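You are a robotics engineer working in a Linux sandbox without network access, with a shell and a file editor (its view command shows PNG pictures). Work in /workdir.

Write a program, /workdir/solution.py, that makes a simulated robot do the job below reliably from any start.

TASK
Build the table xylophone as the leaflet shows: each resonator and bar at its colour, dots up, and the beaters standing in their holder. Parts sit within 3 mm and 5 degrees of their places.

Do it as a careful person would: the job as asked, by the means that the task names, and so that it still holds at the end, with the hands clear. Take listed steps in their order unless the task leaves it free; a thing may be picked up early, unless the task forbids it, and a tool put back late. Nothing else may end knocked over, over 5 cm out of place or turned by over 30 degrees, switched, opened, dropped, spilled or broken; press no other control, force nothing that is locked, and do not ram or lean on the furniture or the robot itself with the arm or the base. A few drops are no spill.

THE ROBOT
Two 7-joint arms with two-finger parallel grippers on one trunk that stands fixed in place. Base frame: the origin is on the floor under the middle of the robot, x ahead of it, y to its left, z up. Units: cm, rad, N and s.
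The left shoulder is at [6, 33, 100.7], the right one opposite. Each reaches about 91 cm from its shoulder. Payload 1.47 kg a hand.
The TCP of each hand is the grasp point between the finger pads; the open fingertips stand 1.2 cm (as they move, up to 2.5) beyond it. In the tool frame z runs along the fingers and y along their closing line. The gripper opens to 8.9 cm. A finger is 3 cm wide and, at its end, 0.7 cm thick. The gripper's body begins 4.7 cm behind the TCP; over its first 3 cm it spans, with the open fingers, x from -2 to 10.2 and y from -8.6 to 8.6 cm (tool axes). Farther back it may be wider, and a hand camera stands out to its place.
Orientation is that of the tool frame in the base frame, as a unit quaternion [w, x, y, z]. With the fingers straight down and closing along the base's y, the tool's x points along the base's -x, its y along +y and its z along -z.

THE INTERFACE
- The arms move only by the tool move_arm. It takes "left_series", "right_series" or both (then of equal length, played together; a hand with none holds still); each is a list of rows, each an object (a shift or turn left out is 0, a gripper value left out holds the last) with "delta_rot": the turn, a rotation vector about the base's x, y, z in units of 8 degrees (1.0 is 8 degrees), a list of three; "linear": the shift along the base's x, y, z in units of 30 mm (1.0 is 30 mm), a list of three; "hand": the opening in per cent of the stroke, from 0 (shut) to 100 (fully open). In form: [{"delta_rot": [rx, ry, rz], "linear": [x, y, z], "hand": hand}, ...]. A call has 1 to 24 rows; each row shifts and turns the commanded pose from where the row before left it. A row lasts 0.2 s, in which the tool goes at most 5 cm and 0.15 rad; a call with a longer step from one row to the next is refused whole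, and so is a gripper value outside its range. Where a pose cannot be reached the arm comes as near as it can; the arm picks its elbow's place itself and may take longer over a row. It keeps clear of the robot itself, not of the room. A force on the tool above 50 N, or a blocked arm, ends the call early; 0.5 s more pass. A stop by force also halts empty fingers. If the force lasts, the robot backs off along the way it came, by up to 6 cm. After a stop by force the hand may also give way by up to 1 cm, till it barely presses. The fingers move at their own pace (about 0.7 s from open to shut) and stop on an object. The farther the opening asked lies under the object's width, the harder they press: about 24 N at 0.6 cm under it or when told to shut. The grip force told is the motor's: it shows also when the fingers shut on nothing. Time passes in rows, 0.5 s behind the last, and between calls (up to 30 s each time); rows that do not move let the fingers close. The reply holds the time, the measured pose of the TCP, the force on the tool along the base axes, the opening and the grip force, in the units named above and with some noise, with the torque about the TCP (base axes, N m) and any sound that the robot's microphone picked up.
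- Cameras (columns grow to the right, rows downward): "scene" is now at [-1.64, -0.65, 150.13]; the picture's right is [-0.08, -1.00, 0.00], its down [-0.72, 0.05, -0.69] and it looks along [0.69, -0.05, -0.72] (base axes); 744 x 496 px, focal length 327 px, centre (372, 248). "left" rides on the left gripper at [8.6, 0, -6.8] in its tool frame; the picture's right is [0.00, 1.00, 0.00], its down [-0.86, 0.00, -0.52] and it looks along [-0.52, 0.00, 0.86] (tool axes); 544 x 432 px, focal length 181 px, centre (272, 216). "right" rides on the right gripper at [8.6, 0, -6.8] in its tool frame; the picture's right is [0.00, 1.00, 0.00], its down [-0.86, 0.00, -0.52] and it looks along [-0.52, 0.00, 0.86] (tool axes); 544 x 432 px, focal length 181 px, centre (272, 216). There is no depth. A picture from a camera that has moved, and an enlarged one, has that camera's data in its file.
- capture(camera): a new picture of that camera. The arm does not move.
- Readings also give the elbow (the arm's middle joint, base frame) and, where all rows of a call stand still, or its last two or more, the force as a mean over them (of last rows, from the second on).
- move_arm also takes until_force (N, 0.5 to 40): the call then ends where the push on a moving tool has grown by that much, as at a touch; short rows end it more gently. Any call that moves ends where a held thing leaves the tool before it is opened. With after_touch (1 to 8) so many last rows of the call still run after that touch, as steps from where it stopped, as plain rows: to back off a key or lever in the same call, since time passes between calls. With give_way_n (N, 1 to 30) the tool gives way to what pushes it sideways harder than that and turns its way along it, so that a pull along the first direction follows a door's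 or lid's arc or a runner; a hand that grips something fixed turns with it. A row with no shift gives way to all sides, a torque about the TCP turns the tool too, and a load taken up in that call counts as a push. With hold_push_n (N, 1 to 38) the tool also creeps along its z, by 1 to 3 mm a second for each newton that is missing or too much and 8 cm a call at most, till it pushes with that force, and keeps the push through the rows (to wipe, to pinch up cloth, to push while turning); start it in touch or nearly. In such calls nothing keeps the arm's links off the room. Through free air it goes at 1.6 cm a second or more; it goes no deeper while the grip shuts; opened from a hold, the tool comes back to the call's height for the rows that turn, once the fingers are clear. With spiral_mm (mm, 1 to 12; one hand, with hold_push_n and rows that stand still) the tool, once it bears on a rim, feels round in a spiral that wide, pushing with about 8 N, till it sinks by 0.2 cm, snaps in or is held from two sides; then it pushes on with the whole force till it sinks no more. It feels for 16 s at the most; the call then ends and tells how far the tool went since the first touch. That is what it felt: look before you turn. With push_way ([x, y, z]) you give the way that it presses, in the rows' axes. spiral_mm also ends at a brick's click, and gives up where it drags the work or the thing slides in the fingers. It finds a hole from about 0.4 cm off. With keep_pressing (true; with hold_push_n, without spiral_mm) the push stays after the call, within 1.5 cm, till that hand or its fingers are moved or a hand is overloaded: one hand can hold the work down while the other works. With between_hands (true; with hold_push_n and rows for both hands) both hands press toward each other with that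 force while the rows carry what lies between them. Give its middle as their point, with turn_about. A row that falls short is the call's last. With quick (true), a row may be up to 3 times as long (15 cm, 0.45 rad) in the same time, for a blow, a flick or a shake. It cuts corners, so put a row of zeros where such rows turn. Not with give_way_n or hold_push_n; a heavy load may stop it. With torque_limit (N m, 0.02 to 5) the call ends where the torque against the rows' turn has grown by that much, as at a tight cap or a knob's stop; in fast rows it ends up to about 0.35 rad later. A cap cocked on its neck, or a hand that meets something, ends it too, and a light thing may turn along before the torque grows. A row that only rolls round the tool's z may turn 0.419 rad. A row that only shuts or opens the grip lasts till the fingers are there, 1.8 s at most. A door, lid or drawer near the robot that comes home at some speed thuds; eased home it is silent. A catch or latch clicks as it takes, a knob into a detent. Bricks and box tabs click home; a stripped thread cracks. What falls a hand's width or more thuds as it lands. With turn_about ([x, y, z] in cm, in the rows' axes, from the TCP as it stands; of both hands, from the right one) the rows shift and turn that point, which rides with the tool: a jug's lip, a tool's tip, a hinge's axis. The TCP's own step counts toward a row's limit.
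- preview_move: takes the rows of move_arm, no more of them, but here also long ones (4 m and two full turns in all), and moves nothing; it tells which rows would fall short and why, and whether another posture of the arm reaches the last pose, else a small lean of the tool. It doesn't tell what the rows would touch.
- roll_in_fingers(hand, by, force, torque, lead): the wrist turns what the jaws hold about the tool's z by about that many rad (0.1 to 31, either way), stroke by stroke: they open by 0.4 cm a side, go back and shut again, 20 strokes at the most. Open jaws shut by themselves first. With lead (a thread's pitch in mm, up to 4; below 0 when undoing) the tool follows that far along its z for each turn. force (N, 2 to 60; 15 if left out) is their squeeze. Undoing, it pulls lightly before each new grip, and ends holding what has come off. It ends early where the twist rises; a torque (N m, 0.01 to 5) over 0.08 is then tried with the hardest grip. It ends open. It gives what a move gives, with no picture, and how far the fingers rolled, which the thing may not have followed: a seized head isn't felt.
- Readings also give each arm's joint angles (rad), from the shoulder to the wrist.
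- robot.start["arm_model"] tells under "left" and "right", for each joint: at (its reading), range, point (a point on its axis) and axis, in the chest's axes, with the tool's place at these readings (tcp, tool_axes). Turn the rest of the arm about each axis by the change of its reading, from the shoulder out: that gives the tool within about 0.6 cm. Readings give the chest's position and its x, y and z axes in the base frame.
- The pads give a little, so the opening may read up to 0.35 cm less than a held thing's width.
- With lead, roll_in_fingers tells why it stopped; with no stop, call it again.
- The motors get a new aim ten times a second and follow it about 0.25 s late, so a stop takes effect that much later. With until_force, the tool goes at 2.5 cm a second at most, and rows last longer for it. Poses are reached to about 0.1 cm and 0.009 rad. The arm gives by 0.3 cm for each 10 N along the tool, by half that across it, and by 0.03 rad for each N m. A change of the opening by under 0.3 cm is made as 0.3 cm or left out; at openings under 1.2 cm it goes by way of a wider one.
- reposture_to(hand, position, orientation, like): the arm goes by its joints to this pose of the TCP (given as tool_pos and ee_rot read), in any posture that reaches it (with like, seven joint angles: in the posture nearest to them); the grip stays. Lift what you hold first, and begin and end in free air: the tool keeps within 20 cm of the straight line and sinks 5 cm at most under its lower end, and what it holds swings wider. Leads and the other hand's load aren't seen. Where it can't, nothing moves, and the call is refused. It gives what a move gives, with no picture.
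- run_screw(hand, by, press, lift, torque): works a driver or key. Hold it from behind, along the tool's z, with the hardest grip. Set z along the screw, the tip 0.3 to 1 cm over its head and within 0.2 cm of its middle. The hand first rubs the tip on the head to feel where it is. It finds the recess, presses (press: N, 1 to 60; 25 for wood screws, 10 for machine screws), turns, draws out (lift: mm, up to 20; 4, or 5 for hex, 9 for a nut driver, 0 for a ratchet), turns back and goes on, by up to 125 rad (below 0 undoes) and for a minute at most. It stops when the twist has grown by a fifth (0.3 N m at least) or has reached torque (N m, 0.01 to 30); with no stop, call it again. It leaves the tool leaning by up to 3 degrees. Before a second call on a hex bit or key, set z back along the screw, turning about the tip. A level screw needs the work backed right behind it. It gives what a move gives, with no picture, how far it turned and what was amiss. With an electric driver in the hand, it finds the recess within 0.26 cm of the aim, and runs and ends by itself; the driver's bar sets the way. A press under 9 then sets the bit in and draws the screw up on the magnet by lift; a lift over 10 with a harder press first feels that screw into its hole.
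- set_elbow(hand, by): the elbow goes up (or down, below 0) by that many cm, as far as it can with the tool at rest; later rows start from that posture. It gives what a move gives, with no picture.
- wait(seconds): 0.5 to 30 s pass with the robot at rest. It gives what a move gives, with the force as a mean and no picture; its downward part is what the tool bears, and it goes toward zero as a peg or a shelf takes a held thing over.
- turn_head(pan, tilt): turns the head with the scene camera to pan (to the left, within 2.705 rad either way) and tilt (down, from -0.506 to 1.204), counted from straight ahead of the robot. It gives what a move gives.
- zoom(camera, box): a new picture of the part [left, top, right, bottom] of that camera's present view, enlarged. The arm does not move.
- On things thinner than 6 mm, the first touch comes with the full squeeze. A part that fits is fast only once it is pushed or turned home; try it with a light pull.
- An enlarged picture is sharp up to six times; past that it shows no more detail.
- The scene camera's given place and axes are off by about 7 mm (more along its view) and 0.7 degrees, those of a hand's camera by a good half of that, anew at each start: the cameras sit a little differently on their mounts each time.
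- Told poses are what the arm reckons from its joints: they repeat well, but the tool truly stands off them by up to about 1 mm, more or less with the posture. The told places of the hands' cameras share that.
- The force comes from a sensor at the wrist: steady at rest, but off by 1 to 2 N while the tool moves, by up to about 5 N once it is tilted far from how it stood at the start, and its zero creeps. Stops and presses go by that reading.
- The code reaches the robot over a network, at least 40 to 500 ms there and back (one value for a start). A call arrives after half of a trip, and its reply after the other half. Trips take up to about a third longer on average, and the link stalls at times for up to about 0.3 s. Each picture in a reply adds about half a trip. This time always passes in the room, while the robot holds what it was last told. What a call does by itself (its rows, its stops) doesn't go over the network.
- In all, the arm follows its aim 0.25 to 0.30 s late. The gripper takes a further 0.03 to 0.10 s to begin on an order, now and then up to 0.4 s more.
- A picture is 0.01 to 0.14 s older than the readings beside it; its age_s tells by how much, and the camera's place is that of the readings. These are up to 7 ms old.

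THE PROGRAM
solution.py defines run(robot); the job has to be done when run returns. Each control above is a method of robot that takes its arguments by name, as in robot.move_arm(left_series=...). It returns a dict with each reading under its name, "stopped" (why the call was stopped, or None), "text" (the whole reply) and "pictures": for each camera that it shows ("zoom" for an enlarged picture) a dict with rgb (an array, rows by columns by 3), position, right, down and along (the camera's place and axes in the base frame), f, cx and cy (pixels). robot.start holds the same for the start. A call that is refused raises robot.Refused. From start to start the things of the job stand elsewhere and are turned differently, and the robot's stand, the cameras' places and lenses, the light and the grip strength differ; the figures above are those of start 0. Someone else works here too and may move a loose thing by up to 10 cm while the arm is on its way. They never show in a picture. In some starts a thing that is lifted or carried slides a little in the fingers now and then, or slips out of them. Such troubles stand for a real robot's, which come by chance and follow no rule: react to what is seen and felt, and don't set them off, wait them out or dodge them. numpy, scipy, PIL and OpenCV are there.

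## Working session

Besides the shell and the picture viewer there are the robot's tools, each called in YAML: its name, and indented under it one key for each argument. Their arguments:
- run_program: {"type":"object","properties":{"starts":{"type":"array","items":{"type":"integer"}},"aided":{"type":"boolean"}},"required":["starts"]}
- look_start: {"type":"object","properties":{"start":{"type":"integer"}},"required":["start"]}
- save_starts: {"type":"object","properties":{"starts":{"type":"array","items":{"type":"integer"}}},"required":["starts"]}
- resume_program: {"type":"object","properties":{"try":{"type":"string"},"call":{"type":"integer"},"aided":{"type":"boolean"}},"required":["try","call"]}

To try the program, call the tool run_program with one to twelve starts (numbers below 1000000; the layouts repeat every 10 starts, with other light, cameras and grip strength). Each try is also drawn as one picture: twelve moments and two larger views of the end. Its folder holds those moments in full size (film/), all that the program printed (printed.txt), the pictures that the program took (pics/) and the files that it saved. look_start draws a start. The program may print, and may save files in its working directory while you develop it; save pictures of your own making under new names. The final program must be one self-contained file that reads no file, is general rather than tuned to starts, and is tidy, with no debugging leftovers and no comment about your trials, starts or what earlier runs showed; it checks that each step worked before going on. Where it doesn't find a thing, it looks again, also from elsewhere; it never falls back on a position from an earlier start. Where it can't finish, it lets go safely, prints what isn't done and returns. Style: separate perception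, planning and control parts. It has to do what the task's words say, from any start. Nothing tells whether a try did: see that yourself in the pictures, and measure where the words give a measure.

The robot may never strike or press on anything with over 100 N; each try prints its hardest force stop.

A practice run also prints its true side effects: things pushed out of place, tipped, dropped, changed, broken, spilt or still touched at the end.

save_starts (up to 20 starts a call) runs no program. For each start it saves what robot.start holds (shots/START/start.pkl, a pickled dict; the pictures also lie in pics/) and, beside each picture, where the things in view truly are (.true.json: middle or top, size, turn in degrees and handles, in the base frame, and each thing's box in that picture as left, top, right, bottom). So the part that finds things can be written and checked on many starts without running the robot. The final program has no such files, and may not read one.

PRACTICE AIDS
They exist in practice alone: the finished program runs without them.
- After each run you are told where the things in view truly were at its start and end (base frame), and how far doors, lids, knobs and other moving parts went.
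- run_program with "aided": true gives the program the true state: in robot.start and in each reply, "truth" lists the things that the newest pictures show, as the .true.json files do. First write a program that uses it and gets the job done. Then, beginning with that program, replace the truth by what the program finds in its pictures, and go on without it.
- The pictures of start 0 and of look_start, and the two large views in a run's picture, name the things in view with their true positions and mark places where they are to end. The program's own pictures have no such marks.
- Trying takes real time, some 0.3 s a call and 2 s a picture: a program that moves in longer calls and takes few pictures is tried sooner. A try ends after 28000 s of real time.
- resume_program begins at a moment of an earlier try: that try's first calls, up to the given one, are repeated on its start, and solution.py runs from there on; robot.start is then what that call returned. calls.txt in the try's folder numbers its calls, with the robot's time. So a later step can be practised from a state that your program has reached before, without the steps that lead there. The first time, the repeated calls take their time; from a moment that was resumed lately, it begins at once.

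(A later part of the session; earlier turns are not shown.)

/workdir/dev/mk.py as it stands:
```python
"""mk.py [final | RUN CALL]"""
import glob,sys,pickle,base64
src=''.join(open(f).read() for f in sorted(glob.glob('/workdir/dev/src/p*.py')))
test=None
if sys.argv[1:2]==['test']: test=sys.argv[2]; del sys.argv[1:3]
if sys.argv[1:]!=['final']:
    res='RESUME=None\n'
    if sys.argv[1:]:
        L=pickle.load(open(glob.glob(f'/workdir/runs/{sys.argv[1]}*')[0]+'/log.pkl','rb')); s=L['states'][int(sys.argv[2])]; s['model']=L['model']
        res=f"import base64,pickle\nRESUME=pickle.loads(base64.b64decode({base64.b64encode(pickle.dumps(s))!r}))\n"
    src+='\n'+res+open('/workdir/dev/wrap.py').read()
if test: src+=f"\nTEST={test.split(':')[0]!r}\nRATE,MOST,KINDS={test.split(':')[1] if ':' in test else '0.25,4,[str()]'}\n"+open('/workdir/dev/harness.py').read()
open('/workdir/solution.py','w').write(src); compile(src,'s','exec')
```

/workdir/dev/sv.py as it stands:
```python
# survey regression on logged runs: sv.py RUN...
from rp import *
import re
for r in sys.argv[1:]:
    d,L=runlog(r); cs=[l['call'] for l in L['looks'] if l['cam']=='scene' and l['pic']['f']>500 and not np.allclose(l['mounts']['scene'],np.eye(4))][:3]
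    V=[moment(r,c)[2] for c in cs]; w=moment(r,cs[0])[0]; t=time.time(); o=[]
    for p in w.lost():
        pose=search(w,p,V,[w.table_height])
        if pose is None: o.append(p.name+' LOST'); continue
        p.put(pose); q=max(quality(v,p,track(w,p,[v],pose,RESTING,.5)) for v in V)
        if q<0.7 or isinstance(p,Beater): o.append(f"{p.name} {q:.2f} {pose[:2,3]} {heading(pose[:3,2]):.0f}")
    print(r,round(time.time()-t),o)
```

```bash
cd /workdir/dev; cat src/p5*; cat wrap.py; cat harness.py; cat sm.py
```

```text
# ======================================================================================
# Control
# ======================================================================================

ROW_CM, ROW_DEGREES, MOST_ROWS = 3.0, 8.0, 24
BRISK, CAREFUL, CREEPING = (3.5, 7.0), (1.5, 4.0), (0.2, 1.0)
PARK_JOINTS = (-0.13, -0.87, -0.6, 2.62, 0.05, 0.65, -0.73)


class Setback(Exception):
    """A step didn't work out, and has to be planned and tried anew."""


class Link:
    """Calls the robot and keeps its newest readings."""

    def __init__(self, robot):
        self.robot, self.readings = robot, dict(robot.start)

    def call(self, control, **arguments):
        try:
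            reply = getattr(self.robot, control)(**arguments)
        except self.robot.Refused as refusal:
            raise Setback(f"{control} was refused: {refusal}") from None
        self.readings.update(reply)
        return reply


class Arm:
    """Moves one hand. Rows count from the commanded pose, which is kept as aim."""

    def __init__(self, link, hand):
        self.link, self.hand, self.side = link, hand, 1 if hand == "left" else -1
        self.aim, self.parked = self.pose, False

    def _reading(self, name):
        return self.link.readings[f"{self.hand}_{name}"]

    @property
    def pose(self):
        pose = shift(*self._reading("tool_pos"))
        pose[:3, :3] = Rotation.from_quat(np.roll(self._reading("ee_rot"), -1)).as_matrix()
        return pose

    @property
    def width(self):
        return self._reading("width")

    def _play(self, rows, **options):
        self.parked = False
        return self.link.call("move_arm", **{f"{self.hand}_series": rows}, **options)["stopped"]

    def follow(self, waypoints, pace=BRISK, opening=None, **options):
        """Goes through the waypoints, resting at each; tells whether it got to the last."""
        poses = [self.aim]
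        for waypoint in waypoints:
            if gap_between(poses[-1], waypoint) > (1e-3, 1e-3):
                poses += poses_along([poses[-1], waypoint], *pace)[1:] + [waypoint]
        steps = [step_between(start, end) for start, end in zip(poses, poses[1:])] or [np.zeros(6)]
        rows = [{"linear": list(step[:3] / ROW_CM), "delta_rot": list(step[3:] / ROW_DEGREES)} for step in steps]
        if opening is not None:
            rows[0]["hand"] = min(100 * opening / STROKE, 100)
        for first in range(0, len(rows), MOST_ROWS):
            stopped = self._play(rows[first:first + MOST_ROWS], **options)
            self.aim = poses[min(first + MOST_ROWS, len(poses) - 1)]
            distance, angle = gap_between(self.pose, self.aim)
            if stopped or distance > 0.6 or angle > 2.5:
                self.aim = self.pose
                return False
        return True

    def go(self, waypoints, pace=BRISK, opening=None):
        if not self.follow(waypoints, pace, opening):
            raise Setback(f"the {self.hand} arm didn't get through: {self.link.readings['stopped'] or 'out of reach'}")

    def align(self, target, points, tolerance):
        """Goes to the target so that the given points (tool frame) end within a tolerance sideways."""
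        self.go([target], CAREFUL)
        for _ in range(5):
            errors = (moved(target, points) - moved(self.pose, points))[:, :2]
            if norm(errors, axis=1).max() < tolerance:
                return
            step = np.r_[errors.mean(axis=0), 0, 0, 0, 0]
            if norm(errors - step[:2], axis=1).max() > tolerance / 2:
                step[5] = step_between(self.pose, target)[5]
            self.go([nudged(self.aim, step)], CAREFUL)

    def lower(self, depth, force=5.0, pace=CREEPING):
        """Goes down by a depth or till it touches; gives the part of the depth that is left."""
        goal = above(self.pose, -depth)[2, 3]
        self.follow([above(self.aim, -depth)], pace, until_force=force)
        return self.pose[2, 3] - goal

    def wipe(self, offset, force):
        """Moves along the table while it presses down, and lifts off."""
        self.follow([shift(*offset) @ self.aim], (0.4, 1.0), hold_push_n=force, push_way=[0, 0, -1])
        self.follow([above(self.aim, 2.0)], CAREFUL)
        self.aim = self.pose

    def grip(self, opening):
        self._play([{"hand": float(np.clip(100 * opening / STROKE, 0, 100))}])

    def _swing(self, pose, **options):
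        orientation = np.roll(Rotation.from_matrix(pose[:3, :3]).as_quat(), 1)
        self.link.call("reposture_to", hand=self.hand, position=pose[:3, 3].tolist(),
                       orientation=orientation.tolist(), **options)
        self.aim, self.parked = self.pose, False

    def reposture(self, pose, joints):
        """Goes to a pose in the posture of these joints, by a detour where the direct way is refused."""
        halfway = nudged(self.pose, step_between(self.pose, pose) / 2)
        for detour in ([], [halfway], [pose], [raised(halfway, 8)]):
            with suppress(Setback):
                for stop in detour:
                    self._swing(stop)
                self._swing(pose, like=list(map(float, joints)))
                if gap_between(self.pose, pose)[0] < 2:
                    return
        raise Setback(f"the {self.hand} arm can't change its posture")

    def park(self):
        """From a ready pose to one beside the table, out of the scene camera's sight."""
        self.reposture(shift(38, 56 * self.side, 108) @ pointing(0, 45), PARK_JOINTS)
        self.parked = True


class Cameras:
    """Takes pictures and makes views of them, with what is known of each camera's faults."""

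    def __init__(self, link, arms, world):
        self.link, self.arms, self.world = link, arms, world
        self.mounts, self.tints = dict.fromkeys(("scene", *HANDS), np.eye(4)), {}

    def _view(self, camera, picture):
        blockers = []
        if camera in self.arms:
            fingers, rest = gripper(round(self.arms[camera].width, 1))
            blockers = posed(self.arms[camera].pose, fingers + rest[:-1], 0.05)
        view = View(picture, self.mounts[camera], blockers)
        tint = view.balance(self.world.table_height or USUAL_TABLE_HEIGHT, self.tints.get(camera))
        self.tints.setdefault(camera, tint)
        return view

    def look(self, camera):
        return self._view(camera, self.link.call("capture", camera=camera)["pictures"][camera])

    def close_up(self, camera, whole, point, magnify=3.0):
        """An enlarged view about a point of the camera's whole view."""
        size = whole.size / magnify
        corner = np.clip(whole.project(np.array(point, float))[0] - size / 2, 0, whole.size - size)
        reply = self.link.call("zoom", camera=camera, box=np.r_[corner, corner + size].tolist())
        return self._view(camera, reply["pictures"]["zoom"])

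    def scene(self, points, pan=0.0, tilt=0.8):
        """Enlarged views of the scene camera, one about each point."""
        self.link.call("turn_head", pan=pan, tilt=tilt)
        whole = self.look("scene")
        return [self.close_up("scene", whole, point) for point in points]


# ---------------- development wrapper ----------------
import builtins, pickle, time, traceback, os, sys
np.set_printoptions(precision=2, suppress=True, linewidth=200)
_LOG = open("out.txt", "w"); _S = dict(calls=0, b=None, looks=[], t0=time.process_time())
def log(*a): builtins.print(*a, file=_LOG, flush=True)
def print(*a): builtins.print(*a); log("##", _S['calls'], *a)
def desc(T): return f"{T[:3,3]} az{heading(T[:3,2]):.1f} p{np.degrees(np.arccos(-T[2,2])):.1f} r{np.degrees(np.arcsin(T[2,1])):.1f}"
def snapshot():
    b = _S['b']; w = b.world
    nm = lambda h: None if h is None else 'frame' if h is w.frame else h.hand
    return dict(h=w.table_height, things=[(t.local, nm(t.holder)) for t in [w.frame] + w.parts], seated={w.parts.index(p): s for p, s in w.seated.items()},
                mounts=dict(b.cameras.mounts), tints=dict(b.cameras.tints), area=b.area, parked={h: a.parked for h, a in b.arms.items()},
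                read={k: v for k, v in b.link.readings.items() if k not in ('pictures', 'text', 'truth')}, call=_S['calls'])
_call = Link.call
def call(self, control, **k):
    _S['calls'] += 1
    try: r = _call(self, control, **k)
    except Setback as e: _S['calls'] -= 1; log('   REFUSED', e); raise
    if control not in ('capture', 'zoom', 'turn_head'):
        h = k.get('hand') or ('left' if 'left_series' in k else 'right'); a = _S['b'].arms[h]
        log(f"{_S['calls']:4d} t{r['time_s']:.0f} {control[:4]} {h[0]} n{len(k.get(h+'_series',[]))} {desc(a.pose)} w{a.width} F{r[h+'_contact_force']}", 'G' if 'until_force' in k else '', (r['stopped'] or '')[:150], ' '.join(l for l in r['text'].split('\n') if 'sound' in l.lower())[:150])
    return r
Link.call = call
_view = Cameras._view
def view_(self, camera, picture):
    v = _view(self, camera, picture); s = snapshot(); s['cam'] = camera; s['truth'] = self.link.readings.get('truth'); s['pic'] = {k: x for k, x in picture.items() if k != 'rgb'}; _S['looks'].append(s)
    log(f"{_S['calls']:4d} look {camera}"); return v
Cameras._view = view_
_track = track
def track(world, thing, views, pose, doubt, reach, axes=np.eye(3)):
    f = _track(world, thing, views, pose, doubt, reach, axes); fn = sys._getframe(1).f_code.co_name
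    if fn in ('follow_held','follow_frame') and reach >= 0.6 or fn not in ('follow_frame', 'follow_held', 'seated_pose', 'follow_loose'): return f
    if fn in ('follow_frame', 'follow_held', 'seated_pose') or fn == 'follow_loose' and (thing is _S.get('part') or f.support < 0.6):
        log(f"       {fn} {thing.name} {step_between(pose, thing.like(f.pose, pose) if thing is not world.frame else f.pose)} s{f.support:.2f} n{f.count}")
    return f
_fh = follow_held
def follow_held(world, part, view, gripped):
    p = _fh(world, part, view, gripped)
    if p is None or gap_between(p, gripped)[0] > 0.2 or gap_between(p, gripped)[1] > 2: log("       SLID", None if p is None else step_between(np.eye(4), inv(gripped) @ p))
    return p
_ex = Builder.examine
def ex(self, part):
    a = part.pose; t = time.process_time(); _ex(self, part); p = part.local; _S.setdefault('exams', []).append((_S['calls'], part.name))
    log(f"-- {_S['calls']} exam {part.name} {a[:3,3]} z{a[:3,2]} ->", None if p is None else f"{p[:3,3]} z{p[:3,2]} {'LEAN' * part.leaning(self.world.table_height)}", f"{time.process_time()-t:.0f}s")
Builder.examine = ex
_co = Builder.carry_out
def co(self, plan):
    _S['part'] = plan.part
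    log(f"== {_S['calls']} cpu{time.process_time()-_S['t0']:.0f} {plan.part.name} {plan.hand} c{plan.cost:.1f}/{plan.grasp.cost:.1f} {'STAGE' if plan.spot is not None else ''}{'DRAG' * plan.dragged} pick {desc(plan.carry[0])} o{plan.opening} place {desc(plan.carry[-1])}")
    _S.setdefault('states', {})[_S['calls']] = snapshot()
    return _co(self, plan)
Builder.carry_out = co
_init = Builder.__init__
def init(self, robot):
    if RESUME: robot.start.setdefault('arm_model', RESUME['model']); [robot.start.setdefault(k, v) for k, v in RESUME['read'].items()]
    _init(self, robot); _S['b'] = self
    if RESUME:
        s = RESUME; w = self.world; _S['calls'] = s['call']
        def bearings():
            w.table_height = s['h']
            for t, (l, h) in zip([w.frame] + w.parts, s['things']): t.local = l; t.holder = None if h is None else w.frame if h == 'frame' else self.arms[h]
            w.seated.update({w.parts[i]: x for i, x in s['seated'].items()}); self.cameras.mounts = s['mounts']; self.cameras.tints = s['tints']; self.area = s['area']
            for h, a in self.arms.items(): a.parked = s['parked'][h]
        self.get_ready = bearings
Builder.__init__ = init
_run = run
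def run(robot):
    try: _run(robot)
    except Exception: print(traceback.format_exc())
    log('cpu', round(time.process_time() - _S['t0']), 'calls', _S['calls'])
    pickle.dump(dict(looks=_S['looks'], states=_S.get('states'), exams=_S.get('exams', []), end=snapshot(), model=robot.start['arm_model']), open('log.pkl', 'wb'))

# ---------------- test harness ----------------
import random
_R = random.Random()
def scramble(b, part, seq):
    far = Solids([box((0, 1), (0, 1), (0, 1))]); keep = part.lays, part.halfway
    try:
        for lays in seq:
            part.lays = part.halfway = lays
            plan = Planner(b.world, b.chains, part).aside(b.area, far)
            if not plan: print('SCRAMBLE no plan', part.name); break
            log('-- scramble'); b.carry_out(plan)
            if part.local is None: print('SCRAMBLE lost', part.name); break
    except Setback as e: print('SCRAMBLE setback', e)
    part.lays, part.halfway = keep; part.forget(); log('-- scrambled')
def crowd(b, a):
    w = b.world
    try:
        for nb in sorted([p for p in w.loose() if isinstance(p, Bar) and p is not a], key=lambda p: -p.half_length):
            for side in (1, -1):
                spot = nb.pose @ shift(0, side * (2 * a.HALF_WIDTH + 3.5), 0); pl = Planner(w, b.chains, a)
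                if Solids(w.solids([a, nb])).distance(moved(spot, pl.points), 3).min() < 1.5 or spot[0, 3] < 56: continue
                if min(cv2.pointPolygonTest(b.area, tuple(q[:2]), True) for q in moved(spot, pl.points)) < -3: continue
                plan = pl.transfer(a.pose, spot)
                if not plan: continue
                log('-- crowd', a.name, nb.name); b.carry_out(plan)
                off = -side * nb.pose[:3, 1] * (abs((inv(nb.pose) @ a.pose)[1, 3]) - 2 * a.HALF_WIDTH - 0.4)
                pl = Planner(w, b.chains, a); pl._slides = lambda area: [off]; plan = pl.drag(b.area)
                if not plan: print('CROWD no drag plan'); return
                p0 = a.pose; b.carry_out(plan); print('CROWD dragged', a.name, off, step_between(p0, a.pose), 'gap', (inv(nb.pose) @ a.pose)[:3, 3]); return
        print('CROWD no plan', a.name)
    except Setback as e: print('CROWD setback', e)
_complete = Builder.complete; _done = set()
def complete(self, step):
    w = self.world; key = step[0].name
    if TEST == 'odd' and key not in _done:
        _done.add(key); p = _R.choice(step)
        if key == w.resonators[4].name: scramble(self, p, [p.halfway, [p.rests[2]]])
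        if key == w.rails[0].name: scramble(self, min(step, key=lambda r: r.pose[0, 3]), [[shift(z=0.9) @ turn(Y, _R.choice((-58, 58)))]])
        if key == w.bars[0].name: scramble(self, p, [p.halfway, yawed(p.rests[1], range(-180, 180, 15))])
        if key == w.bars[4].name: scramble(self, p, [p.halfway, yawed(p.rests[2], range(-180, 180, 15))])
    if TEST == 'drag' and key not in _done and isinstance(step[0], Bar):
        _done.add(key); crowd(self, step[3])
    try: return _complete(self, step)
    except Stuck as e:
        if isinstance(step[0], Rail): raise
        print('STUCK', e)
        if step[0] is w.beaters[0]: raise
Builder.complete = complete
_go = Arm.go
def go(self, waypoints, pace=BRISK, opening=None):
    f = sys._getframe(1)
    if TEST == 'drop' and f.f_code.co_name == 'carry_out' and pace is BRISK and _R.random() < RATE and _S.get('drops', 0) < MOST and any(k in f.f_locals['part'].name for k in KINDS):
        _S['drops'] = _S.get('drops', 0) + 1
        poses = poses_along([self.aim] + waypoints, 1.0, 7.0); n = min(int(len(poses) * 0.8), _R.randrange(0, 17))
        keep = [q for q in waypoints if any(np.allclose(q, x, atol=1e-6) for x in poses[:n])]
        _go(self, keep + [poses[n]]); self.grip(self.width + 1.2); w = self.width; self.grip(0.1)
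        print('DROPPED', f.f_locals['part'].name, self.pose[:3, 3])
        raise Setback('dropped')
    return _go(self, waypoints, pace, opening)
Arm.go = go
# compact summary of runs: per transfer, number of touches and slides
import sys,glob,re
for r in sys.argv[1:]:
  for d in sorted(glob.glob(f'/workdir/runs/{r}*')):
    print('---',d.split('/')[-1]); cur=None; out=[]
    for l in open(d+'/out.txt'):
        if l.startswith('=='):
            p=l.split(); name=l[l.index(p[2])+len(p[2]):].split(' c')[0].strip().replace(' resonator','R').replace(' bar','B').replace('pin rail ','rail').replace('beater ','bt').replace(' left','<').replace(' right','>')
            cur=[f"{p[1]}:{name}{'S' if 'STAGE' in l else ''}",0,[]]; out.append(cur)
        elif cur is None: continue
        elif 'force on the tool' in l and not cur[0].split(':')[1].startswith('bt') or 'force on the tool' in l and float(l.split('[')[1].split(']')[0].split()[2])>84: cur[1]+=1
        elif 'SLID' in l: cur[2].append('slid'+re.sub(' +',' ',l.split('SLID')[1].strip()))
        elif 'left the tool' in l and not l.startswith('##'): cur[2].append('SLIP@'+l.split()[0]+' z'+l.split('[')[1].split(']')[0].split()[2])
        elif 'REFUSED' in l: cur[2].append('REF')
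        elif l.startswith('##') and 'left the tool' not in l and 'Not in' not in l: cur[2].append(l[3:70].strip().replace('Trying again: ',''))
    print(' | '.join(f"{c[0]}{' x%d'%c[1] if c[1] else ''}{' '+' '.join(c[2][:4]) if c[2] else ''}" for c in out if c[1] or c[2] or 'S' in c[0][-1]))
```

```bash
cd /workdir/dev; export OMP_NUM_THREADS=1; (python3 sv.py 029_start60 029_start61 029_start62 029_start63 029_start64 > o1.txt 2>&1 &) ; python3 sv.py 029_start65 029_start66 029_start67 029_start68 029_start69 > o2.txt 2>&1; sleep 20; cat o1.txt o2.txt; python3 mk.py; awk 'length>120' src/p*
```

```text
029_start60 9 ['beater 1 0.81 [68.67 21.39] 81', 'beater 2 0.76 [ 69.58 -19.  ] -86']
029_start61 10 ['beater 1 0.95 [ 69.78 -19.95] -83', 'beater 2 0.94 [70.55 20.73] 74']
029_start62 9 ['beater 1 0.89 [65.37 19.75] 91', 'beater 2 0.85 [ 65.77 -19.97] -88']
029_start63 13 ['yellow resonator 0.61 [ 59.79 -48.19] -12', 'beater 1 0.84 [ 64.59 -19.17] -93', 'beater 2 0.66 [65.91 20.8 ] 89']
029_start64 6 ['beater 1 0.97 [66.33 19.34] 106', 'beater 2 0.76 [ 67.99 -20.58] -84']
029_start65 8 ['beater 1 0.84 [65.46 20.87] 89', 'beater 2 0.85 [ 65.57 -20.79] -90']
029_start66 9 ['beater 1 0.81 [66.99 22.59] 91', 'beater 2 0.75 [ 65.57 -21.63] -90']
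029_start67 13 ['beater 1 0.92 [66.82 19.52] 81', 'beater 2 0.76 [ 66.11 -20.71] -94']
029_start68 7 ['beater 1 0.83 [ 64.47 -20.09] -93', 'beater 2 0.77 [64.1  20.53] 94']
029_start69 7 ['beater 1 0.88 [ 65.77 -20.85] -89', 'beater 2 0.86 [65.77 19.14] 93']
```

run_program:
  starts: [70,71,72,73,74,75,76,77,78,79]

```text
start 70: the program ran to its end; ended at 899 s after 528 calls; force stops 0; side effects: none; picture: runs/030_start70/film.png
truly, at the start (base frame, cm): xylophone frame middle [81.9, 0.4, 79.4], turned -91.0 degrees; pin rail middle [53.0, -5.2, 76.0], turned -92.0 degrees; pin rail middle [60.4, 3.5, 76.0], turned -87.0 degrees; red resonator middle [58.8, -32.7, 78.1], turned 87.0 degrees; red dot bar middle [77.4, 26.3, 74.7], turned -92.0 degrees; orange resonator middle [55.8, 32.2, 77.6], turned 85.0 degrees; orange dot bar middle [73.3, -38.4, 74.7], turned -93.0 degrees; yellow resonator middle [56.7, -43.7, 77.2], turned 75.0 degrees; yellow dot bar middle [73.2, 39.3, 74.7], turned -90.0 degrees; green resonator middle [69.9, 52.3, 77.1], turned 105.0 degrees; green dot bar middle [73.6, -25.9, 74.7], turned -95.0 degrees; teal resonator middle [60.0, -24.2, 76.7], turned 120.0 degrees; teal dot bar middle [76.2, -46.1, 74.7], turned -104.0 degrees; blue resonator middle [60.7, 40.1, 76.4], turned 91.0 degrees; blue dot bar middle [72.4, 34.0, 74.7], turned -94.0 degrees; purple resonator middle [53.5, -32.7, 76.2], turned 93.0 degrees
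truly, at the end (base frame, cm): xylophone frame middle [81.9, 0.4, 79.4], turned -91.0 degrees; pin rail middle [86.7, 2.0, 85.4], turned -94.0 degrees; pin rail middle [77.2, 2.3, 85.4], turned -88.0 degrees; red resonator middle [82.2, 16.9, 80.7], turned 115.0 degrees; red dot bar middle [82.2, 17.0, 86.2], turned -91.0 degrees; orange resonator middle [82.2, 12.7, 81.2], turned 85.0 degrees; orange dot bar middle [82.1, 12.6, 86.2], turned -91.0 degrees; yellow dot bar middle [82.0, 8.3, 86.2], turned -91.0 degrees; green resonator middle [81.9, 4.3, 81.7], turned 54.0 degrees; green dot bar middle [82.0, 4.4, 86.2], turned -91.0 degrees; teal resonator middle [82.0, 0.1, 82.1], turned 121.0 degrees; teal dot bar middle [81.9, 0.0, 86.2], turned -91.0 degrees; blue resonator middle [81.9, -4.1, 82.4], turned 64.0 degrees; blue dot bar middle [81.8, -4.1, 86.2], turned -91.0 degrees; purple dot bar middle [81.8, -8.3, 86.2], turned -91.0 degrees; pink resonator middle [81.7, -12.5, 82.8], turned 100.0 degrees
The xylophone is built.

start 71: the program ran to its end; ended at 1019 s after 546 calls; force stops 0; side effects: none; picture: runs/030_start71/film.png
truly, at the start (base frame, cm): xylophone frame middle [82.3, 0.8, 79.4], turned -92.0 degrees; pin rail middle [54.9, 1.2, 76.0], turned -88.0 degrees; pin rail middle [59.8, -0.3, 76.0], turned -93.0 degrees; red resonator middle [59.1, -32.1, 78.1], turned 69.0 degrees; red dot bar middle [74.0, 26.7, 74.7], turned -91.0 degrees; orange resonator middle [55.2, 31.7, 77.6], turned 94.0 degrees; orange dot bar middle [74.2, -38.2, 74.7], turned -98.0 degrees; yellow resonator middle [53.8, -44.4, 77.2], turned 98.0 degrees; yellow dot bar middle [75.9, 38.4, 74.7], turned -96.0 degrees; green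 resonator middle [58.2, 46.2, 77.1], turned 126.0 degrees; green dot bar middle [79.3, -25.8, 74.7], turned -94.0 degrees; teal resonator middle [65.1, -26.8, 76.7], turned 73.0 degrees; teal dot bar middle [76.4, -49.0, 74.7], turned -63.0 degrees; blue resonator middle [62.1, 33.8, 76.4], turned 55.0 degrees; blue dot bar middle [76.1, 32.0, 74.7], turned -90.0 degrees; purple resonator middle [57.0, -38.5, 76.2], turned 109.0 degrees
truly, at the end (base frame, cm): xylophone frame middle [82.3, 0.8, 79.4], turned -92.0 degrees; pin rail middle [87.1, 2.5, 85.4], turned -95.0 degrees; pin rail middle [77.6, 2.9, 85.4], turned -89.0 degrees; red resonator middle [82.9, 17.4, 80.7], turned 91.0 degrees; red dot bar middle [83.0, 17.4, 86.2], turned -93.0 degrees; orange resonator middle [82.7, 13.2, 81.2], turned 86.0 degrees; orange dot bar middle [82.8, 13.3, 86.2], turned -92.0 degrees; yellow resonator middle [82.5, 8.9, 81.6], turned 138.0 degrees; yellow dot bar middle [82.5, 9.1, 86.2], turned -93.0 degrees; green resonator middle [82.5, 4.8, 81.7], turned 98.0 degrees; green dot bar middle [82.4, 4.9, 86.2], turned -93.0 degrees; teal resonator middle [82.2, 0.6, 82.1], turned 95.0 degrees; teal dot bar middle [82.2, 0.7, 86.2], turned -92.0 degrees; blue resonator middle [82.1, -3.6, 82.4], turned 32.0 degrees; blue dot bar middle [82.0, -3.5, 86.2], turned -92.0 degrees; purple dot bar middle [81.8, -7.8, 86.2], turned -92.0 degrees
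Trying again: the left arm didn't get through: stopped in row 3 (left hand): the held thing left the tool; the commanded pose is now the measured one.
The xylophone is built.

start 72: the program ran to its end; ended at 954 s after 526 calls; force stops 0; side effects: none; picture: runs/030_start72/film.png
truly, at the start (base frame, cm): xylophone frame middle [77.9, 1.2, 79.4], turned -93.0 degrees; pin rail middle [51.8, -0.8, 76.0], turned -90.0 degrees; pin rail middle [60.6, 1.9, 76.0], turned -92.0 degrees; red resonator middle [57.0, -31.4, 78.1], turned 95.0 degrees; red dot bar middle [73.2, 27.0, 74.7], turned -91.0 degrees; orange resonator middle [54.1, 32.4, 77.6], turned 88.0 degrees; orange dot bar middle [74.2, -39.1, 74.7], turned -92.0 degrees; yellow resonator middle [55.2, -46.1, 77.2], turned 82.0 degrees; yellow dot bar middle [76.0, 38.5, 74.7], turned -86.0 degrees; green resonator middle [54.3, 46.0, 77.1], turned 54.0 degrees; green dot bar middle [75.8, -26.2, 74.7], turned -89.0 degrees; teal resonator middle [57.4, -19.9, 76.7], turned 94.0 degrees; teal dot bar middle [78.0, -49.0, 74.7], turned -121.0 degrees; blue resonator middle [60.9, 37.5, 76.4], turned 93.0 degrees; blue dot bar middle [76.7, 32.6, 74.7], turned -87.0 degrees; purple resonator middle [59.0, -38.6, 76.2], turned 76.0 degrees
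truly, at the end (base frame, cm): xylophone frame middle [77.9, 1.2, 79.4], turned -93.0 degrees; pin rail middle [82.8, 2.7, 85.4], turned -96.0 degrees; pin rail middle [73.2, 3.3, 85.4], turned -90.0 degrees; red dot bar middle [78.9, 17.7, 86.2], turned -94.0 degrees; orange dot bar middle [78.6, 13.5, 86.2], turned -94.0 degrees; yellow dot bar middle [78.4, 9.3, 86.2], turned -94.0 degrees; green resonator middle [78.2, 5.1, 81.7], turned 6.0 degrees; green dot bar middle [78.1, 5.2, 86.2], turned -94.0 degrees; teal resonator middle [77.9, 1.0, 82.1], turned 106.0 degrees; teal dot bar middle [77.9, 1.0, 86.2], turned -94.0 degrees; blue resonator middle [77.7, -3.4, 82.4], turned 73.0 degrees; blue dot bar middle [77.6, -3.2, 86.2], turned -94.0 degrees; purple dot bar middle [77.3, -7.4, 86.2], turned -94.0 degrees; pink resonator middle [77.1, -11.8, 82.8], turned 110.0 degrees; pink dot bar middle [77.1, -11.6, 86.2], turned -94.0 degrees; xylophone beater middle [80.3, -18.2, 85.5], turned -152.0 degrees
Stopped: no way was found for the beater 2.
Not in place: beater 2

start 73: the program ran to its end; ended at 900 s after 521 calls; force stops 0; side effects: none; picture: runs/030_start73/film.png
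truly, at the start (base frame, cm): xylophone frame middle [78.9, -0.8, 79.4], turned -85.0 degrees; pin rail middle [56.2, 0.0, 76.0], turned -89.0 degrees; pin rail middle [60.4, 0.0, 76.0], turned -88.0 degrees; red resonator middle [57.8, -32.7, 78.1], turned 76.0 degrees; red dot bar middle [73.1, 26.6, 74.7], turned -94.0 degrees; orange resonator middle [67.0, 33.4, 77.6], turned 94.0 degrees; orange dot bar middle [77.6, -38.9, 74.7], turned -91.0 degrees; yellow resonator middle [60.1, -48.2, 77.2], turned 114.0 degrees; yellow dot bar middle [72.7, 38.3, 74.7], turned -90.0 degrees; green resonator middle [53.2, 36.8, 77.1], turned 102.0 degrees; green dot bar middle [75.0, -26.4, 74.7], turned -86.0 degrees; teal resonator middle [61.3, -26.3, 76.7], turned 101.0 degrees; teal dot bar middle [75.9, -45.0, 74.7], turned -96.0 degrees; blue resonator middle [57.7, 42.7, 76.4], turned 73.0 degrees; blue dot bar middle [83.5, 33.0, 74.7], turned -89.0 degrees; purple resonator middle [61.8, -39.7, 76.2], turned 61.0 degrees
truly, at the end (base frame, cm): xylophone frame middle [78.9, -0.8, 79.4], turned -85.0 degrees; pin rail middle [74.0, 0.6, 85.4], turned -82.0 degrees; pin rail middle [83.5, 1.4, 85.4], turned -88.0 degrees; red resonator middle [77.5, 15.7, 80.7], turned 98.0 degrees; red dot bar middle [77.5, 15.8, 86.2], turned -85.0 degrees; orange resonator middle [77.9, 11.3, 81.2], turned 71.0 degrees; orange dot bar middle [77.8, 11.6, 86.2], turned -85.0 degrees; yellow resonator middle [78.2, 7.2, 81.6], turned 161.0 degrees; yellow dot bar middle [78.2, 7.4, 86.2], turned -85.0 degrees; green resonator middle [78.6, 3.0, 81.7], turned 64.0 degrees; green dot bar middle [78.5, 3.1, 86.2], turned -85.0 degrees; teal resonator middle [79.1, -1.0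, 82.1], turned 103.0 degrees; teal dot bar middle [78.9, -0.9, 86.2], turned -85.0 degrees; blue resonator middle [79.3, -5.2, 82.4], turned 37.0 degrees; blue dot bar middle [79.2, -5.1, 86.2], turned -85.0 degrees; purple resonator middle [79.8, -9.4, 82.6], turned 78.0 degrees
The xylophone is built.

start 74: the program ran to its end; ended at 974 s after 522 calls; force stops 0; side effects: none; picture: runs/030_start74/film.png
truly, at the start (base frame, cm): xylophone frame middle [83.5, 0.2, 79.4], turned -91.0 degrees; pin rail middle [54.2, -10.5, 76.0], turned -89.0 degrees; pin rail middle [60.0, 0.9, 76.0], turned -86.0 degrees; red resonator middle [57.8, -32.8, 78.1], turned 89.0 degrees; red dot bar middle [75.0, 25.9, 74.7], turned -92.0 degrees; orange resonator middle [52.7, 26.6, 77.6], turned 96.0 degrees; orange dot bar middle [73.2, -39.0, 74.7], turned -87.0 degrees; yellow resonator middle [53.4, -45.1, 77.2], turned 85.0 degrees; yellow dot bar middle [79.2, 39.1, 74.7], turned -90.0 degrees; green resonator middle [53.0, 41.0, 77.1], turned 95.0 degrees; green dot bar middle [73.2, -26.5, 74.7], turned -93.0 degrees; teal resonator middle [59.6, -22.0, 76.7], turned 102.0 degrees; teal dot bar middle [70.7, -47.4, 74.7], turned -75.0 degrees; blue resonator middle [60.4, 33.9, 76.4], turned 74.0 degrees; blue dot bar middle [73.1, 31.4, 74.7], turned -92.0 degrees; purple resonator middle [58.7, -42.3, 76.2], turned 83.0 degrees
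truly, at the end (base frame, cm): xylophone frame middle [83.5, 0.2, 79.4], turned -91.0 degrees; pin rail middle [88.2, 1.9, 85.4], turned -94.0 degrees; pin rail middle [78.8, 2.1, 85.4], turned -88.0 degrees; red resonator middle [83.8, 16.8, 80.7], turned 120.0 degrees; red dot bar middle [83.8, 16.9, 86.2], turned -91.0 degrees; orange resonator middle [83.7, 12.5, 81.2], turned 87.0 degrees; orange dot bar middle [83.8, 12.5, 86.2], turned -92.0 degrees; yellow dot bar middle [83.6, 8.2, 86.2], turned -91.0 degrees; green resonator middle [83.6, 4.2, 81.7], turned 60.0 degrees; green dot bar middle [83.5, 4.3, 86.2], turned -91.0 degrees; teal resonator middle [83.5, -0.1, 82.1], turned 105.0 degrees; teal dot bar middle [83.4, 0.1, 86.2], turned -91.0 degrees; blue resonator middle [83.3, -4.2, 82.4], turned 44.0 degrees; blue dot bar middle [83.3, -4.1, 86.2], turned -91.0 degrees; purple dot bar middle [83.2, -8.3, 86.2], turned -91.0 degrees; pink resonator middle [83.2, -12.7, 82.8], turned 76.0 degrees
The xylophone is built.

start 75: the program ran to its end; ended at 1013 s after 526 calls; force stops 0; side effects: none; picture: runs/030_start75/film.png
truly, at the start (base frame, cm): xylophone frame middle [77.4, -0.8, 79.4], turned -90.0 degrees; pin rail middle [55.1, -0.6, 76.0], turned -87.0 degrees; pin rail middle [61.6, 0.5, 76.0], turned -90.0 degrees; red resonator middle [53.3, -28.4, 78.1], turned 100.0 degrees; red dot bar middle [78.0, 26.3, 74.7], turned -94.0 degrees; orange resonator middle [62.2, 31.6, 77.6], turned 84.0 degrees; orange dot bar middle [77.4, -37.1, 74.7], turned -91.0 degrees; yellow resonator middle [58.5, -48.9, 77.2], turned 89.0 degrees; yellow dot bar middle [82.0, 38.3, 74.7], turned -97.0 degrees;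 green resonator middle [57.0, 49.1, 77.1], turned 63.0 degrees; green dot bar middle [74.4, -25.9, 74.7], turned -88.0 degrees; teal resonator middle [63.0, -32.6, 76.7], turned 114.0 degrees; teal dot bar middle [73.4, -47.0, 74.7], turned -102.0 degrees; blue resonator middle [53.0, 29.6, 76.4], turned 85.0 degrees; blue dot bar middle [77.4, 32.0, 74.7], turned -90.0 degrees; purple resonator middle [56.0, -38.2, 76.2], turned 90.0 degrees
truly, at the end (base frame, cm): xylophone frame middle [77.4, -0.8, 79.4], turned -90.0 degrees; pin rail middle [82.1, 1.1, 85.4], turned -93.0 degrees; pin rail middle [72.6, 1.1, 85.4], turned -87.0 degrees; red resonator middle [77.3, 15.8, 80.7], turned 127.0 degrees; red dot bar middle [77.1, 15.9, 86.2], turned -89.0 degrees; orange resonator middle [77.3, 11.5, 81.2], turned 59.0 degrees; orange dot bar middle [77.3, 11.7, 86.2], turned -89.0 degrees; yellow resonator middle [77.3, 7.4, 81.6], turned 137.0 degrees; yellow dot bar middle [77.2, 7.5, 86.2], turned -89.0 degrees; green resonator middle [77.3, 3.1, 81.7], turned 23.0 degrees; green dot bar middle [77.2, 3.3, 86.2], turned -89.0 degrees; teal dot bar middle [77.3, -0.9, 86.2], turned -90.0 degrees; blue dot bar middle [77.3, -5.1, 86.2], turned -90.0 degrees; purple resonator middle [77.4, -9.4, 82.6], turned 129.0 degrees; purple dot bar middle [77.4, -9.3, 86.2], turned -90.0 degrees; pink resonator middle [77.5, -13.7, 82.8], turned 79.0 degrees
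The xylophone is built.

start 76: the program ran to its end; ended at 1094 s after 627 calls; force stops 0; side effects: none; picture: runs/030_start76/film.png
truly, at the start (base frame, cm): xylophone frame middle [78.8, -0.6, 79.4], turned -88.0 degrees; pin rail middle [56.4, 2.7, 76.0], turned -89.0 degrees; pin rail middle [61.3, -0.2, 76.0], turned -91.0 degrees; red resonator middle [56.9, -31.1, 78.1], turned 91.0 degrees; red dot bar middle [75.8, 27.0, 74.7], turned -88.0 degrees; orange resonator middle [60.2, 31.4, 77.6], turned 93.0 degrees; orange dot bar middle [76.6, -38.7, 74.7], turned -90.0 degrees; yellow resonator middle [71.1, -53.0, 77.2], turned 75.0 degrees; yellow dot bar middle [75.8, 38.1, 74.7], turned -82.0 degrees; green resonator middle [58.8, 44.5, 77.1], turned 100.0 degrees; green dot bar middle [78.0, -26.4, 74.7], turned -93.0 degrees; teal resonator middle [56.2, -20.4, 76.7], turned 108.0 degrees; teal dot bar middle [77.8, -44.7, 74.7], turned -84.0 degrees; blue resonator middle [61.3, 39.1, 76.4], turned 85.0 degrees; blue dot bar middle [75.0, 32.1, 74.7], turned -90.0 degrees; purple resonator middle [65.1, -45.1, 76.2], turned 78.0 degrees
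truly, at the end (base frame, cm): xylophone frame middle [78.8, -0.6, 79.4], turned -88.0 degrees; pin rail middle [83.4, 1.4, 85.4], turned -91.0 degrees; pin rail middle [73.9, 1.1, 85.4], turned -85.0 degrees; red resonator middle [78.2, 16.0, 80.7], turned 115.0 degrees; red dot bar middle [78.2, 16.0, 86.2], turned -88.0 degrees; orange resonator middle [78.5, 11.7, 81.2], turned 65.0 degrees; orange dot bar middle [78.4, 11.9, 86.2], turned -88.0 degrees; yellow resonator middle [78.5, 7.6, 81.6], turned 126.0 degrees; yellow dot bar middle [78.5, 7.6, 86.2], turned -89.0 degrees; green resonator middle [78.6, 3.3, 81.7], turned 13.0 degrees; green dot bar middle [78.6, 3.5, 86.2], turned -88.0 degrees; teal resonator middle [78.8, -0.8, 82.1], turned 132.0 degrees; teal dot bar middle [78.7, -0.7, 86.2], turned -88.0 degrees; blue resonator middle [78.9, -5.1, 82.4], turned 47.0 degrees; blue dot bar middle [78.8, -4.9, 86.2], turned -88.0 degrees; purple resonator middle [79.1, -9.3, 82.6], turned 168.0 degrees
Trying again: the left arm didn't get through: stopped in row 6 (left hand): the held thing left the tool; the commanded pose is now the measured one.
Trying again: the right arm didn't get through: stopped in row 3 (right hand): the held thing left the tool; the commanded pose is now the measured one.
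Trying again: the right arm didn't get through: stopped in row 3 (right hand): the held thing left the tool; the commanded pose is now the measured one.
The xylophone is built.

start 77: the program ran to its end; ended at 912 s after 515 calls; force stops 0; side effects: none; picture: runs/030_start77/film.png
truly, at the start (base frame, cm): xylophone frame middle [78.7, 1.0, 79.4], turned -90.0 degrees; pin rail middle [52.2, -3.0, 76.0], turned -89.0 degrees; pin rail middle [58.3, -0.3, 76.0], turned -94.0 degrees; red resonator middle [58.2, -32.8, 78.1], turned 84.0 degrees; red dot bar middle [74.6, 26.3, 74.7], turned -92.0 degrees; orange resonator middle [55.6, 33.0, 77.6], turned 81.0 degrees; orange dot bar middle [77.3, -38.5, 74.7], turned -96.0 degrees; yellow resonator middle [54.7, -44.7, 77.2], turned 96.0 degrees; yellow dot bar middle [71.6, 38.4, 74.7], turned -99.0 degrees; green resonator middle [57.0, 45.4, 77.1], turned 65.0 degrees; green dot bar middle [73.2, -25.8, 74.7], turned -87.0 degrees; teal resonator middle [60.6, -25.0, 76.7], turned 83.0 degrees; teal dot bar middle [74.3, -49.0, 74.7], turned -82.0 degrees; blue resonator middle [58.1, 39.0, 76.4], turned 115.0 degrees; blue dot bar middle [75.0, 32.1, 74.7], turned -90.0 degrees; purple resonator middle [64.1, -39.4, 76.2], turned 87.0 degrees
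truly, at the end (base frame, cm): xylophone frame middle [78.7, 1.0, 79.4], turned -90.0 degrees; pin rail middle [74.0, 2.8, 85.4], turned -87.0 degrees; pin rail middle [83.4, 2.7, 85.4], turned -93.0 degrees; red resonator middle [78.8, 17.5, 80.7], turned 107.0 degrees; red dot bar middle [78.8, 17.5, 86.2], turned -91.0 degrees; orange resonator middle [78.7, 13.3, 81.2], turned 71.0 degrees; orange dot bar middle [78.7, 13.4, 86.2], turned -90.0 degrees; yellow resonator middle [78.8, 9.1, 81.6], turned 146.0 degrees; yellow dot bar middle [78.7, 9.1, 86.2], turned -90.0 degrees; green resonator middle [78.7, 4.9, 81.7], turned 23.0 degrees; green dot bar middle [78.7, 4.9, 86.2], turned -90.0 degrees; teal dot bar middle [78.7, 0.8, 86.2], turned -90.0 degrees; blue dot bar middle [78.7, -3.4, 86.2], turned -90.0 degrees; purple resonator middle [78.7, -7.7, 82.6], turned 125.0 degrees; purple dot bar middle [78.7, -7.7, 86.2], turned -90.0 degrees; pink resonator middle [78.7, -11.9, 82.8], turned 112.0 degrees
The xylophone is built.

start 78: the program ran to its end; ended at 849 s after 515 calls; force stops 0; side effects: none; picture: runs/030_start78/film.png
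truly, at the start (base frame, cm): xylophone frame middle [78.0, -1.1, 79.4], turned -89.0 degrees; pin rail middle [54.9, 1.4, 76.0], turned -92.0 degrees; pin rail middle [60.0, -0.5, 76.0], turned -91.0 degrees; red resonator middle [56.2, -31.4, 78.1], turned 79.0 degrees; red dot bar middle [73.1, 27.0, 74.7], turned -92.0 degrees; orange resonator middle [61.4, 33.0, 77.6], turned 81.0 degrees; orange dot bar middle [72.9, -37.9, 74.7], turned -96.0 degrees; yellow resonator middle [66.5, -44.3, 77.2], turned 70.0 degrees; yellow dot bar middle [75.1, 38.3, 74.7], turned -89.0 degrees; green resonator middle [55.0, 45.6, 77.1], turned 92.0 degrees; green dot bar middle [70.7, -26.6, 74.7], turned -88.0 degrees; teal resonator middle [53.4, -23.9, 76.7], turned 82.0 degrees; teal dot bar middle [82.1, -48.4, 74.7], turned -92.0 degrees; blue resonator middle [53.4, 34.7, 76.4], turned 102.0 degrees; blue dot bar middle [75.0, 32.1, 74.7], turned -90.0 degrees; purple resonator middle [57.5, -43.2, 76.2], turned 113.0 degrees
truly, at the end (base frame, cm): xylophone frame middle [78.0, -1.1, 79.4], turned -89.0 degrees; pin rail middle [82.7, 0.9, 85.4], turned -92.0 degrees; pin rail middle [73.2, 0.7, 85.4], turned -86.0 degrees; red resonator middle [77.5, 15.5, 80.7], turned 107.0 degrees; red dot bar middle [77.6, 15.6, 86.2], turned -89.0 degrees; orange resonator middle [77.7, 11.3, 81.2], turned 69.0 degrees; orange dot bar middle [77.6, 11.4, 86.2], turned -89.0 degrees; yellow resonator middle [77.8, 7.0, 81.6], turned 114.0 degrees; yellow dot bar middle [77.8, 7.2, 86.2], turned -88.0 degrees; green resonator middle [77.9, 2.8, 81.7], turned 51.0 degrees; green dot bar middle [78.0, 3.0, 86.2], turned -89.0 degrees; teal dot bar middle [77.9, -1.2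, 86.2], turned -89.0 degrees; blue dot bar middle [78.1, -5.4, 86.2], turned -89.0 degrees; purple resonator middle [78.2, -9.8, 82.6], turned 159.0 degrees; purple dot bar middle [78.2, -9.6, 86.2], turned -89.0 degrees; pink resonator middle [78.3, -14.0, 82.8], turned 59.0 degrees
The xylophone is built.

start 79: the program ran to its end; ended at 860 s after 524 calls; force stops 0; side effects: none; picture: runs/030_start79/film.png
truly, at the start (base frame, cm): xylophone frame middle [82.7, 0.5, 79.4], turned -80.0 degrees; pin rail middle [53.9, 0.5, 76.0], turned -83.0 degrees; pin rail middle [60.4, -3.9, 76.0], turned -91.0 degrees; red resonator middle [56.9, -31.4, 78.1], turned 105.0 degrees; red dot bar middle [75.0, 25.9, 74.7], turned -90.0 degrees; orange resonator middle [56.5, 33.0, 77.6], turned 82.0 degrees; orange dot bar middle [74.2, -38.6, 74.7], turned -85.0 degrees; yellow resonator middle [54.2, -44.8, 77.2], turned 79.0 degrees; yellow dot bar middle [76.0, 38.2, 74.7], turned -93.0 degrees; green resonator middle [63.0, 31.0, 77.1], turned 91.0 degrees; green dot bar middle [73.7, -26.1, 74.7], turned -84.0 degrees; teal resonator middle [54.5, -22.7, 76.7], turned 70.0 degrees; teal dot bar middle [73.6, -48.2, 74.7], turned -82.0 degrees; blue resonator middle [53.3, 39.3, 76.4], turned 93.0 degrees; blue dot bar middle [75.9, 32.0, 74.7], turned -86.0 degrees; purple resonator middle [53.5, -37.8, 76.2], turned 115.0 degrees
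truly, at the end (base frame, cm): xylophone frame middle [82.7, 0.5, 79.4], turned -80.0 degrees; pin rail middle [87.0, 3.1, 85.4], turned -83.0 degrees; pin rail middle [77.7, 1.5, 85.4], turned -77.0 degrees; red resonator middle [79.9, 16.8, 80.7], turned 124.0 degrees; red dot bar middle [79.9, 16.7, 86.2], turned -81.0 degrees; orange resonator middle [80.6, 12.6, 81.2], turned 59.0 degrees; orange dot bar middle [80.5, 12.7, 86.2], turned -80.0 degrees; yellow resonator middle [81.3, 8.6, 81.6], turned 120.0 degrees; yellow dot bar middle [81.3, 8.6, 86.2], turned -81.0 degrees; green resonator middle [82.1, 4.4, 81.7], turned 78.0 degrees; green dot bar middle [82.0, 4.5, 86.2], turned -80.0 degrees; teal resonator middle [82.7, 0.3, 82.1], turned 79.0 degrees; teal dot bar middle [82.7, 0.3, 86.2], turned -80.0 degrees; blue resonator middle [83.5, -4.0, 82.4], turned 66.0 degrees; blue dot bar middle [83.4, -3.9, 86.2], turned -81.0 degrees; purple resonator middle [84.1, -8.0, 82.6], turned 120.0 degrees
The xylophone is built.
```

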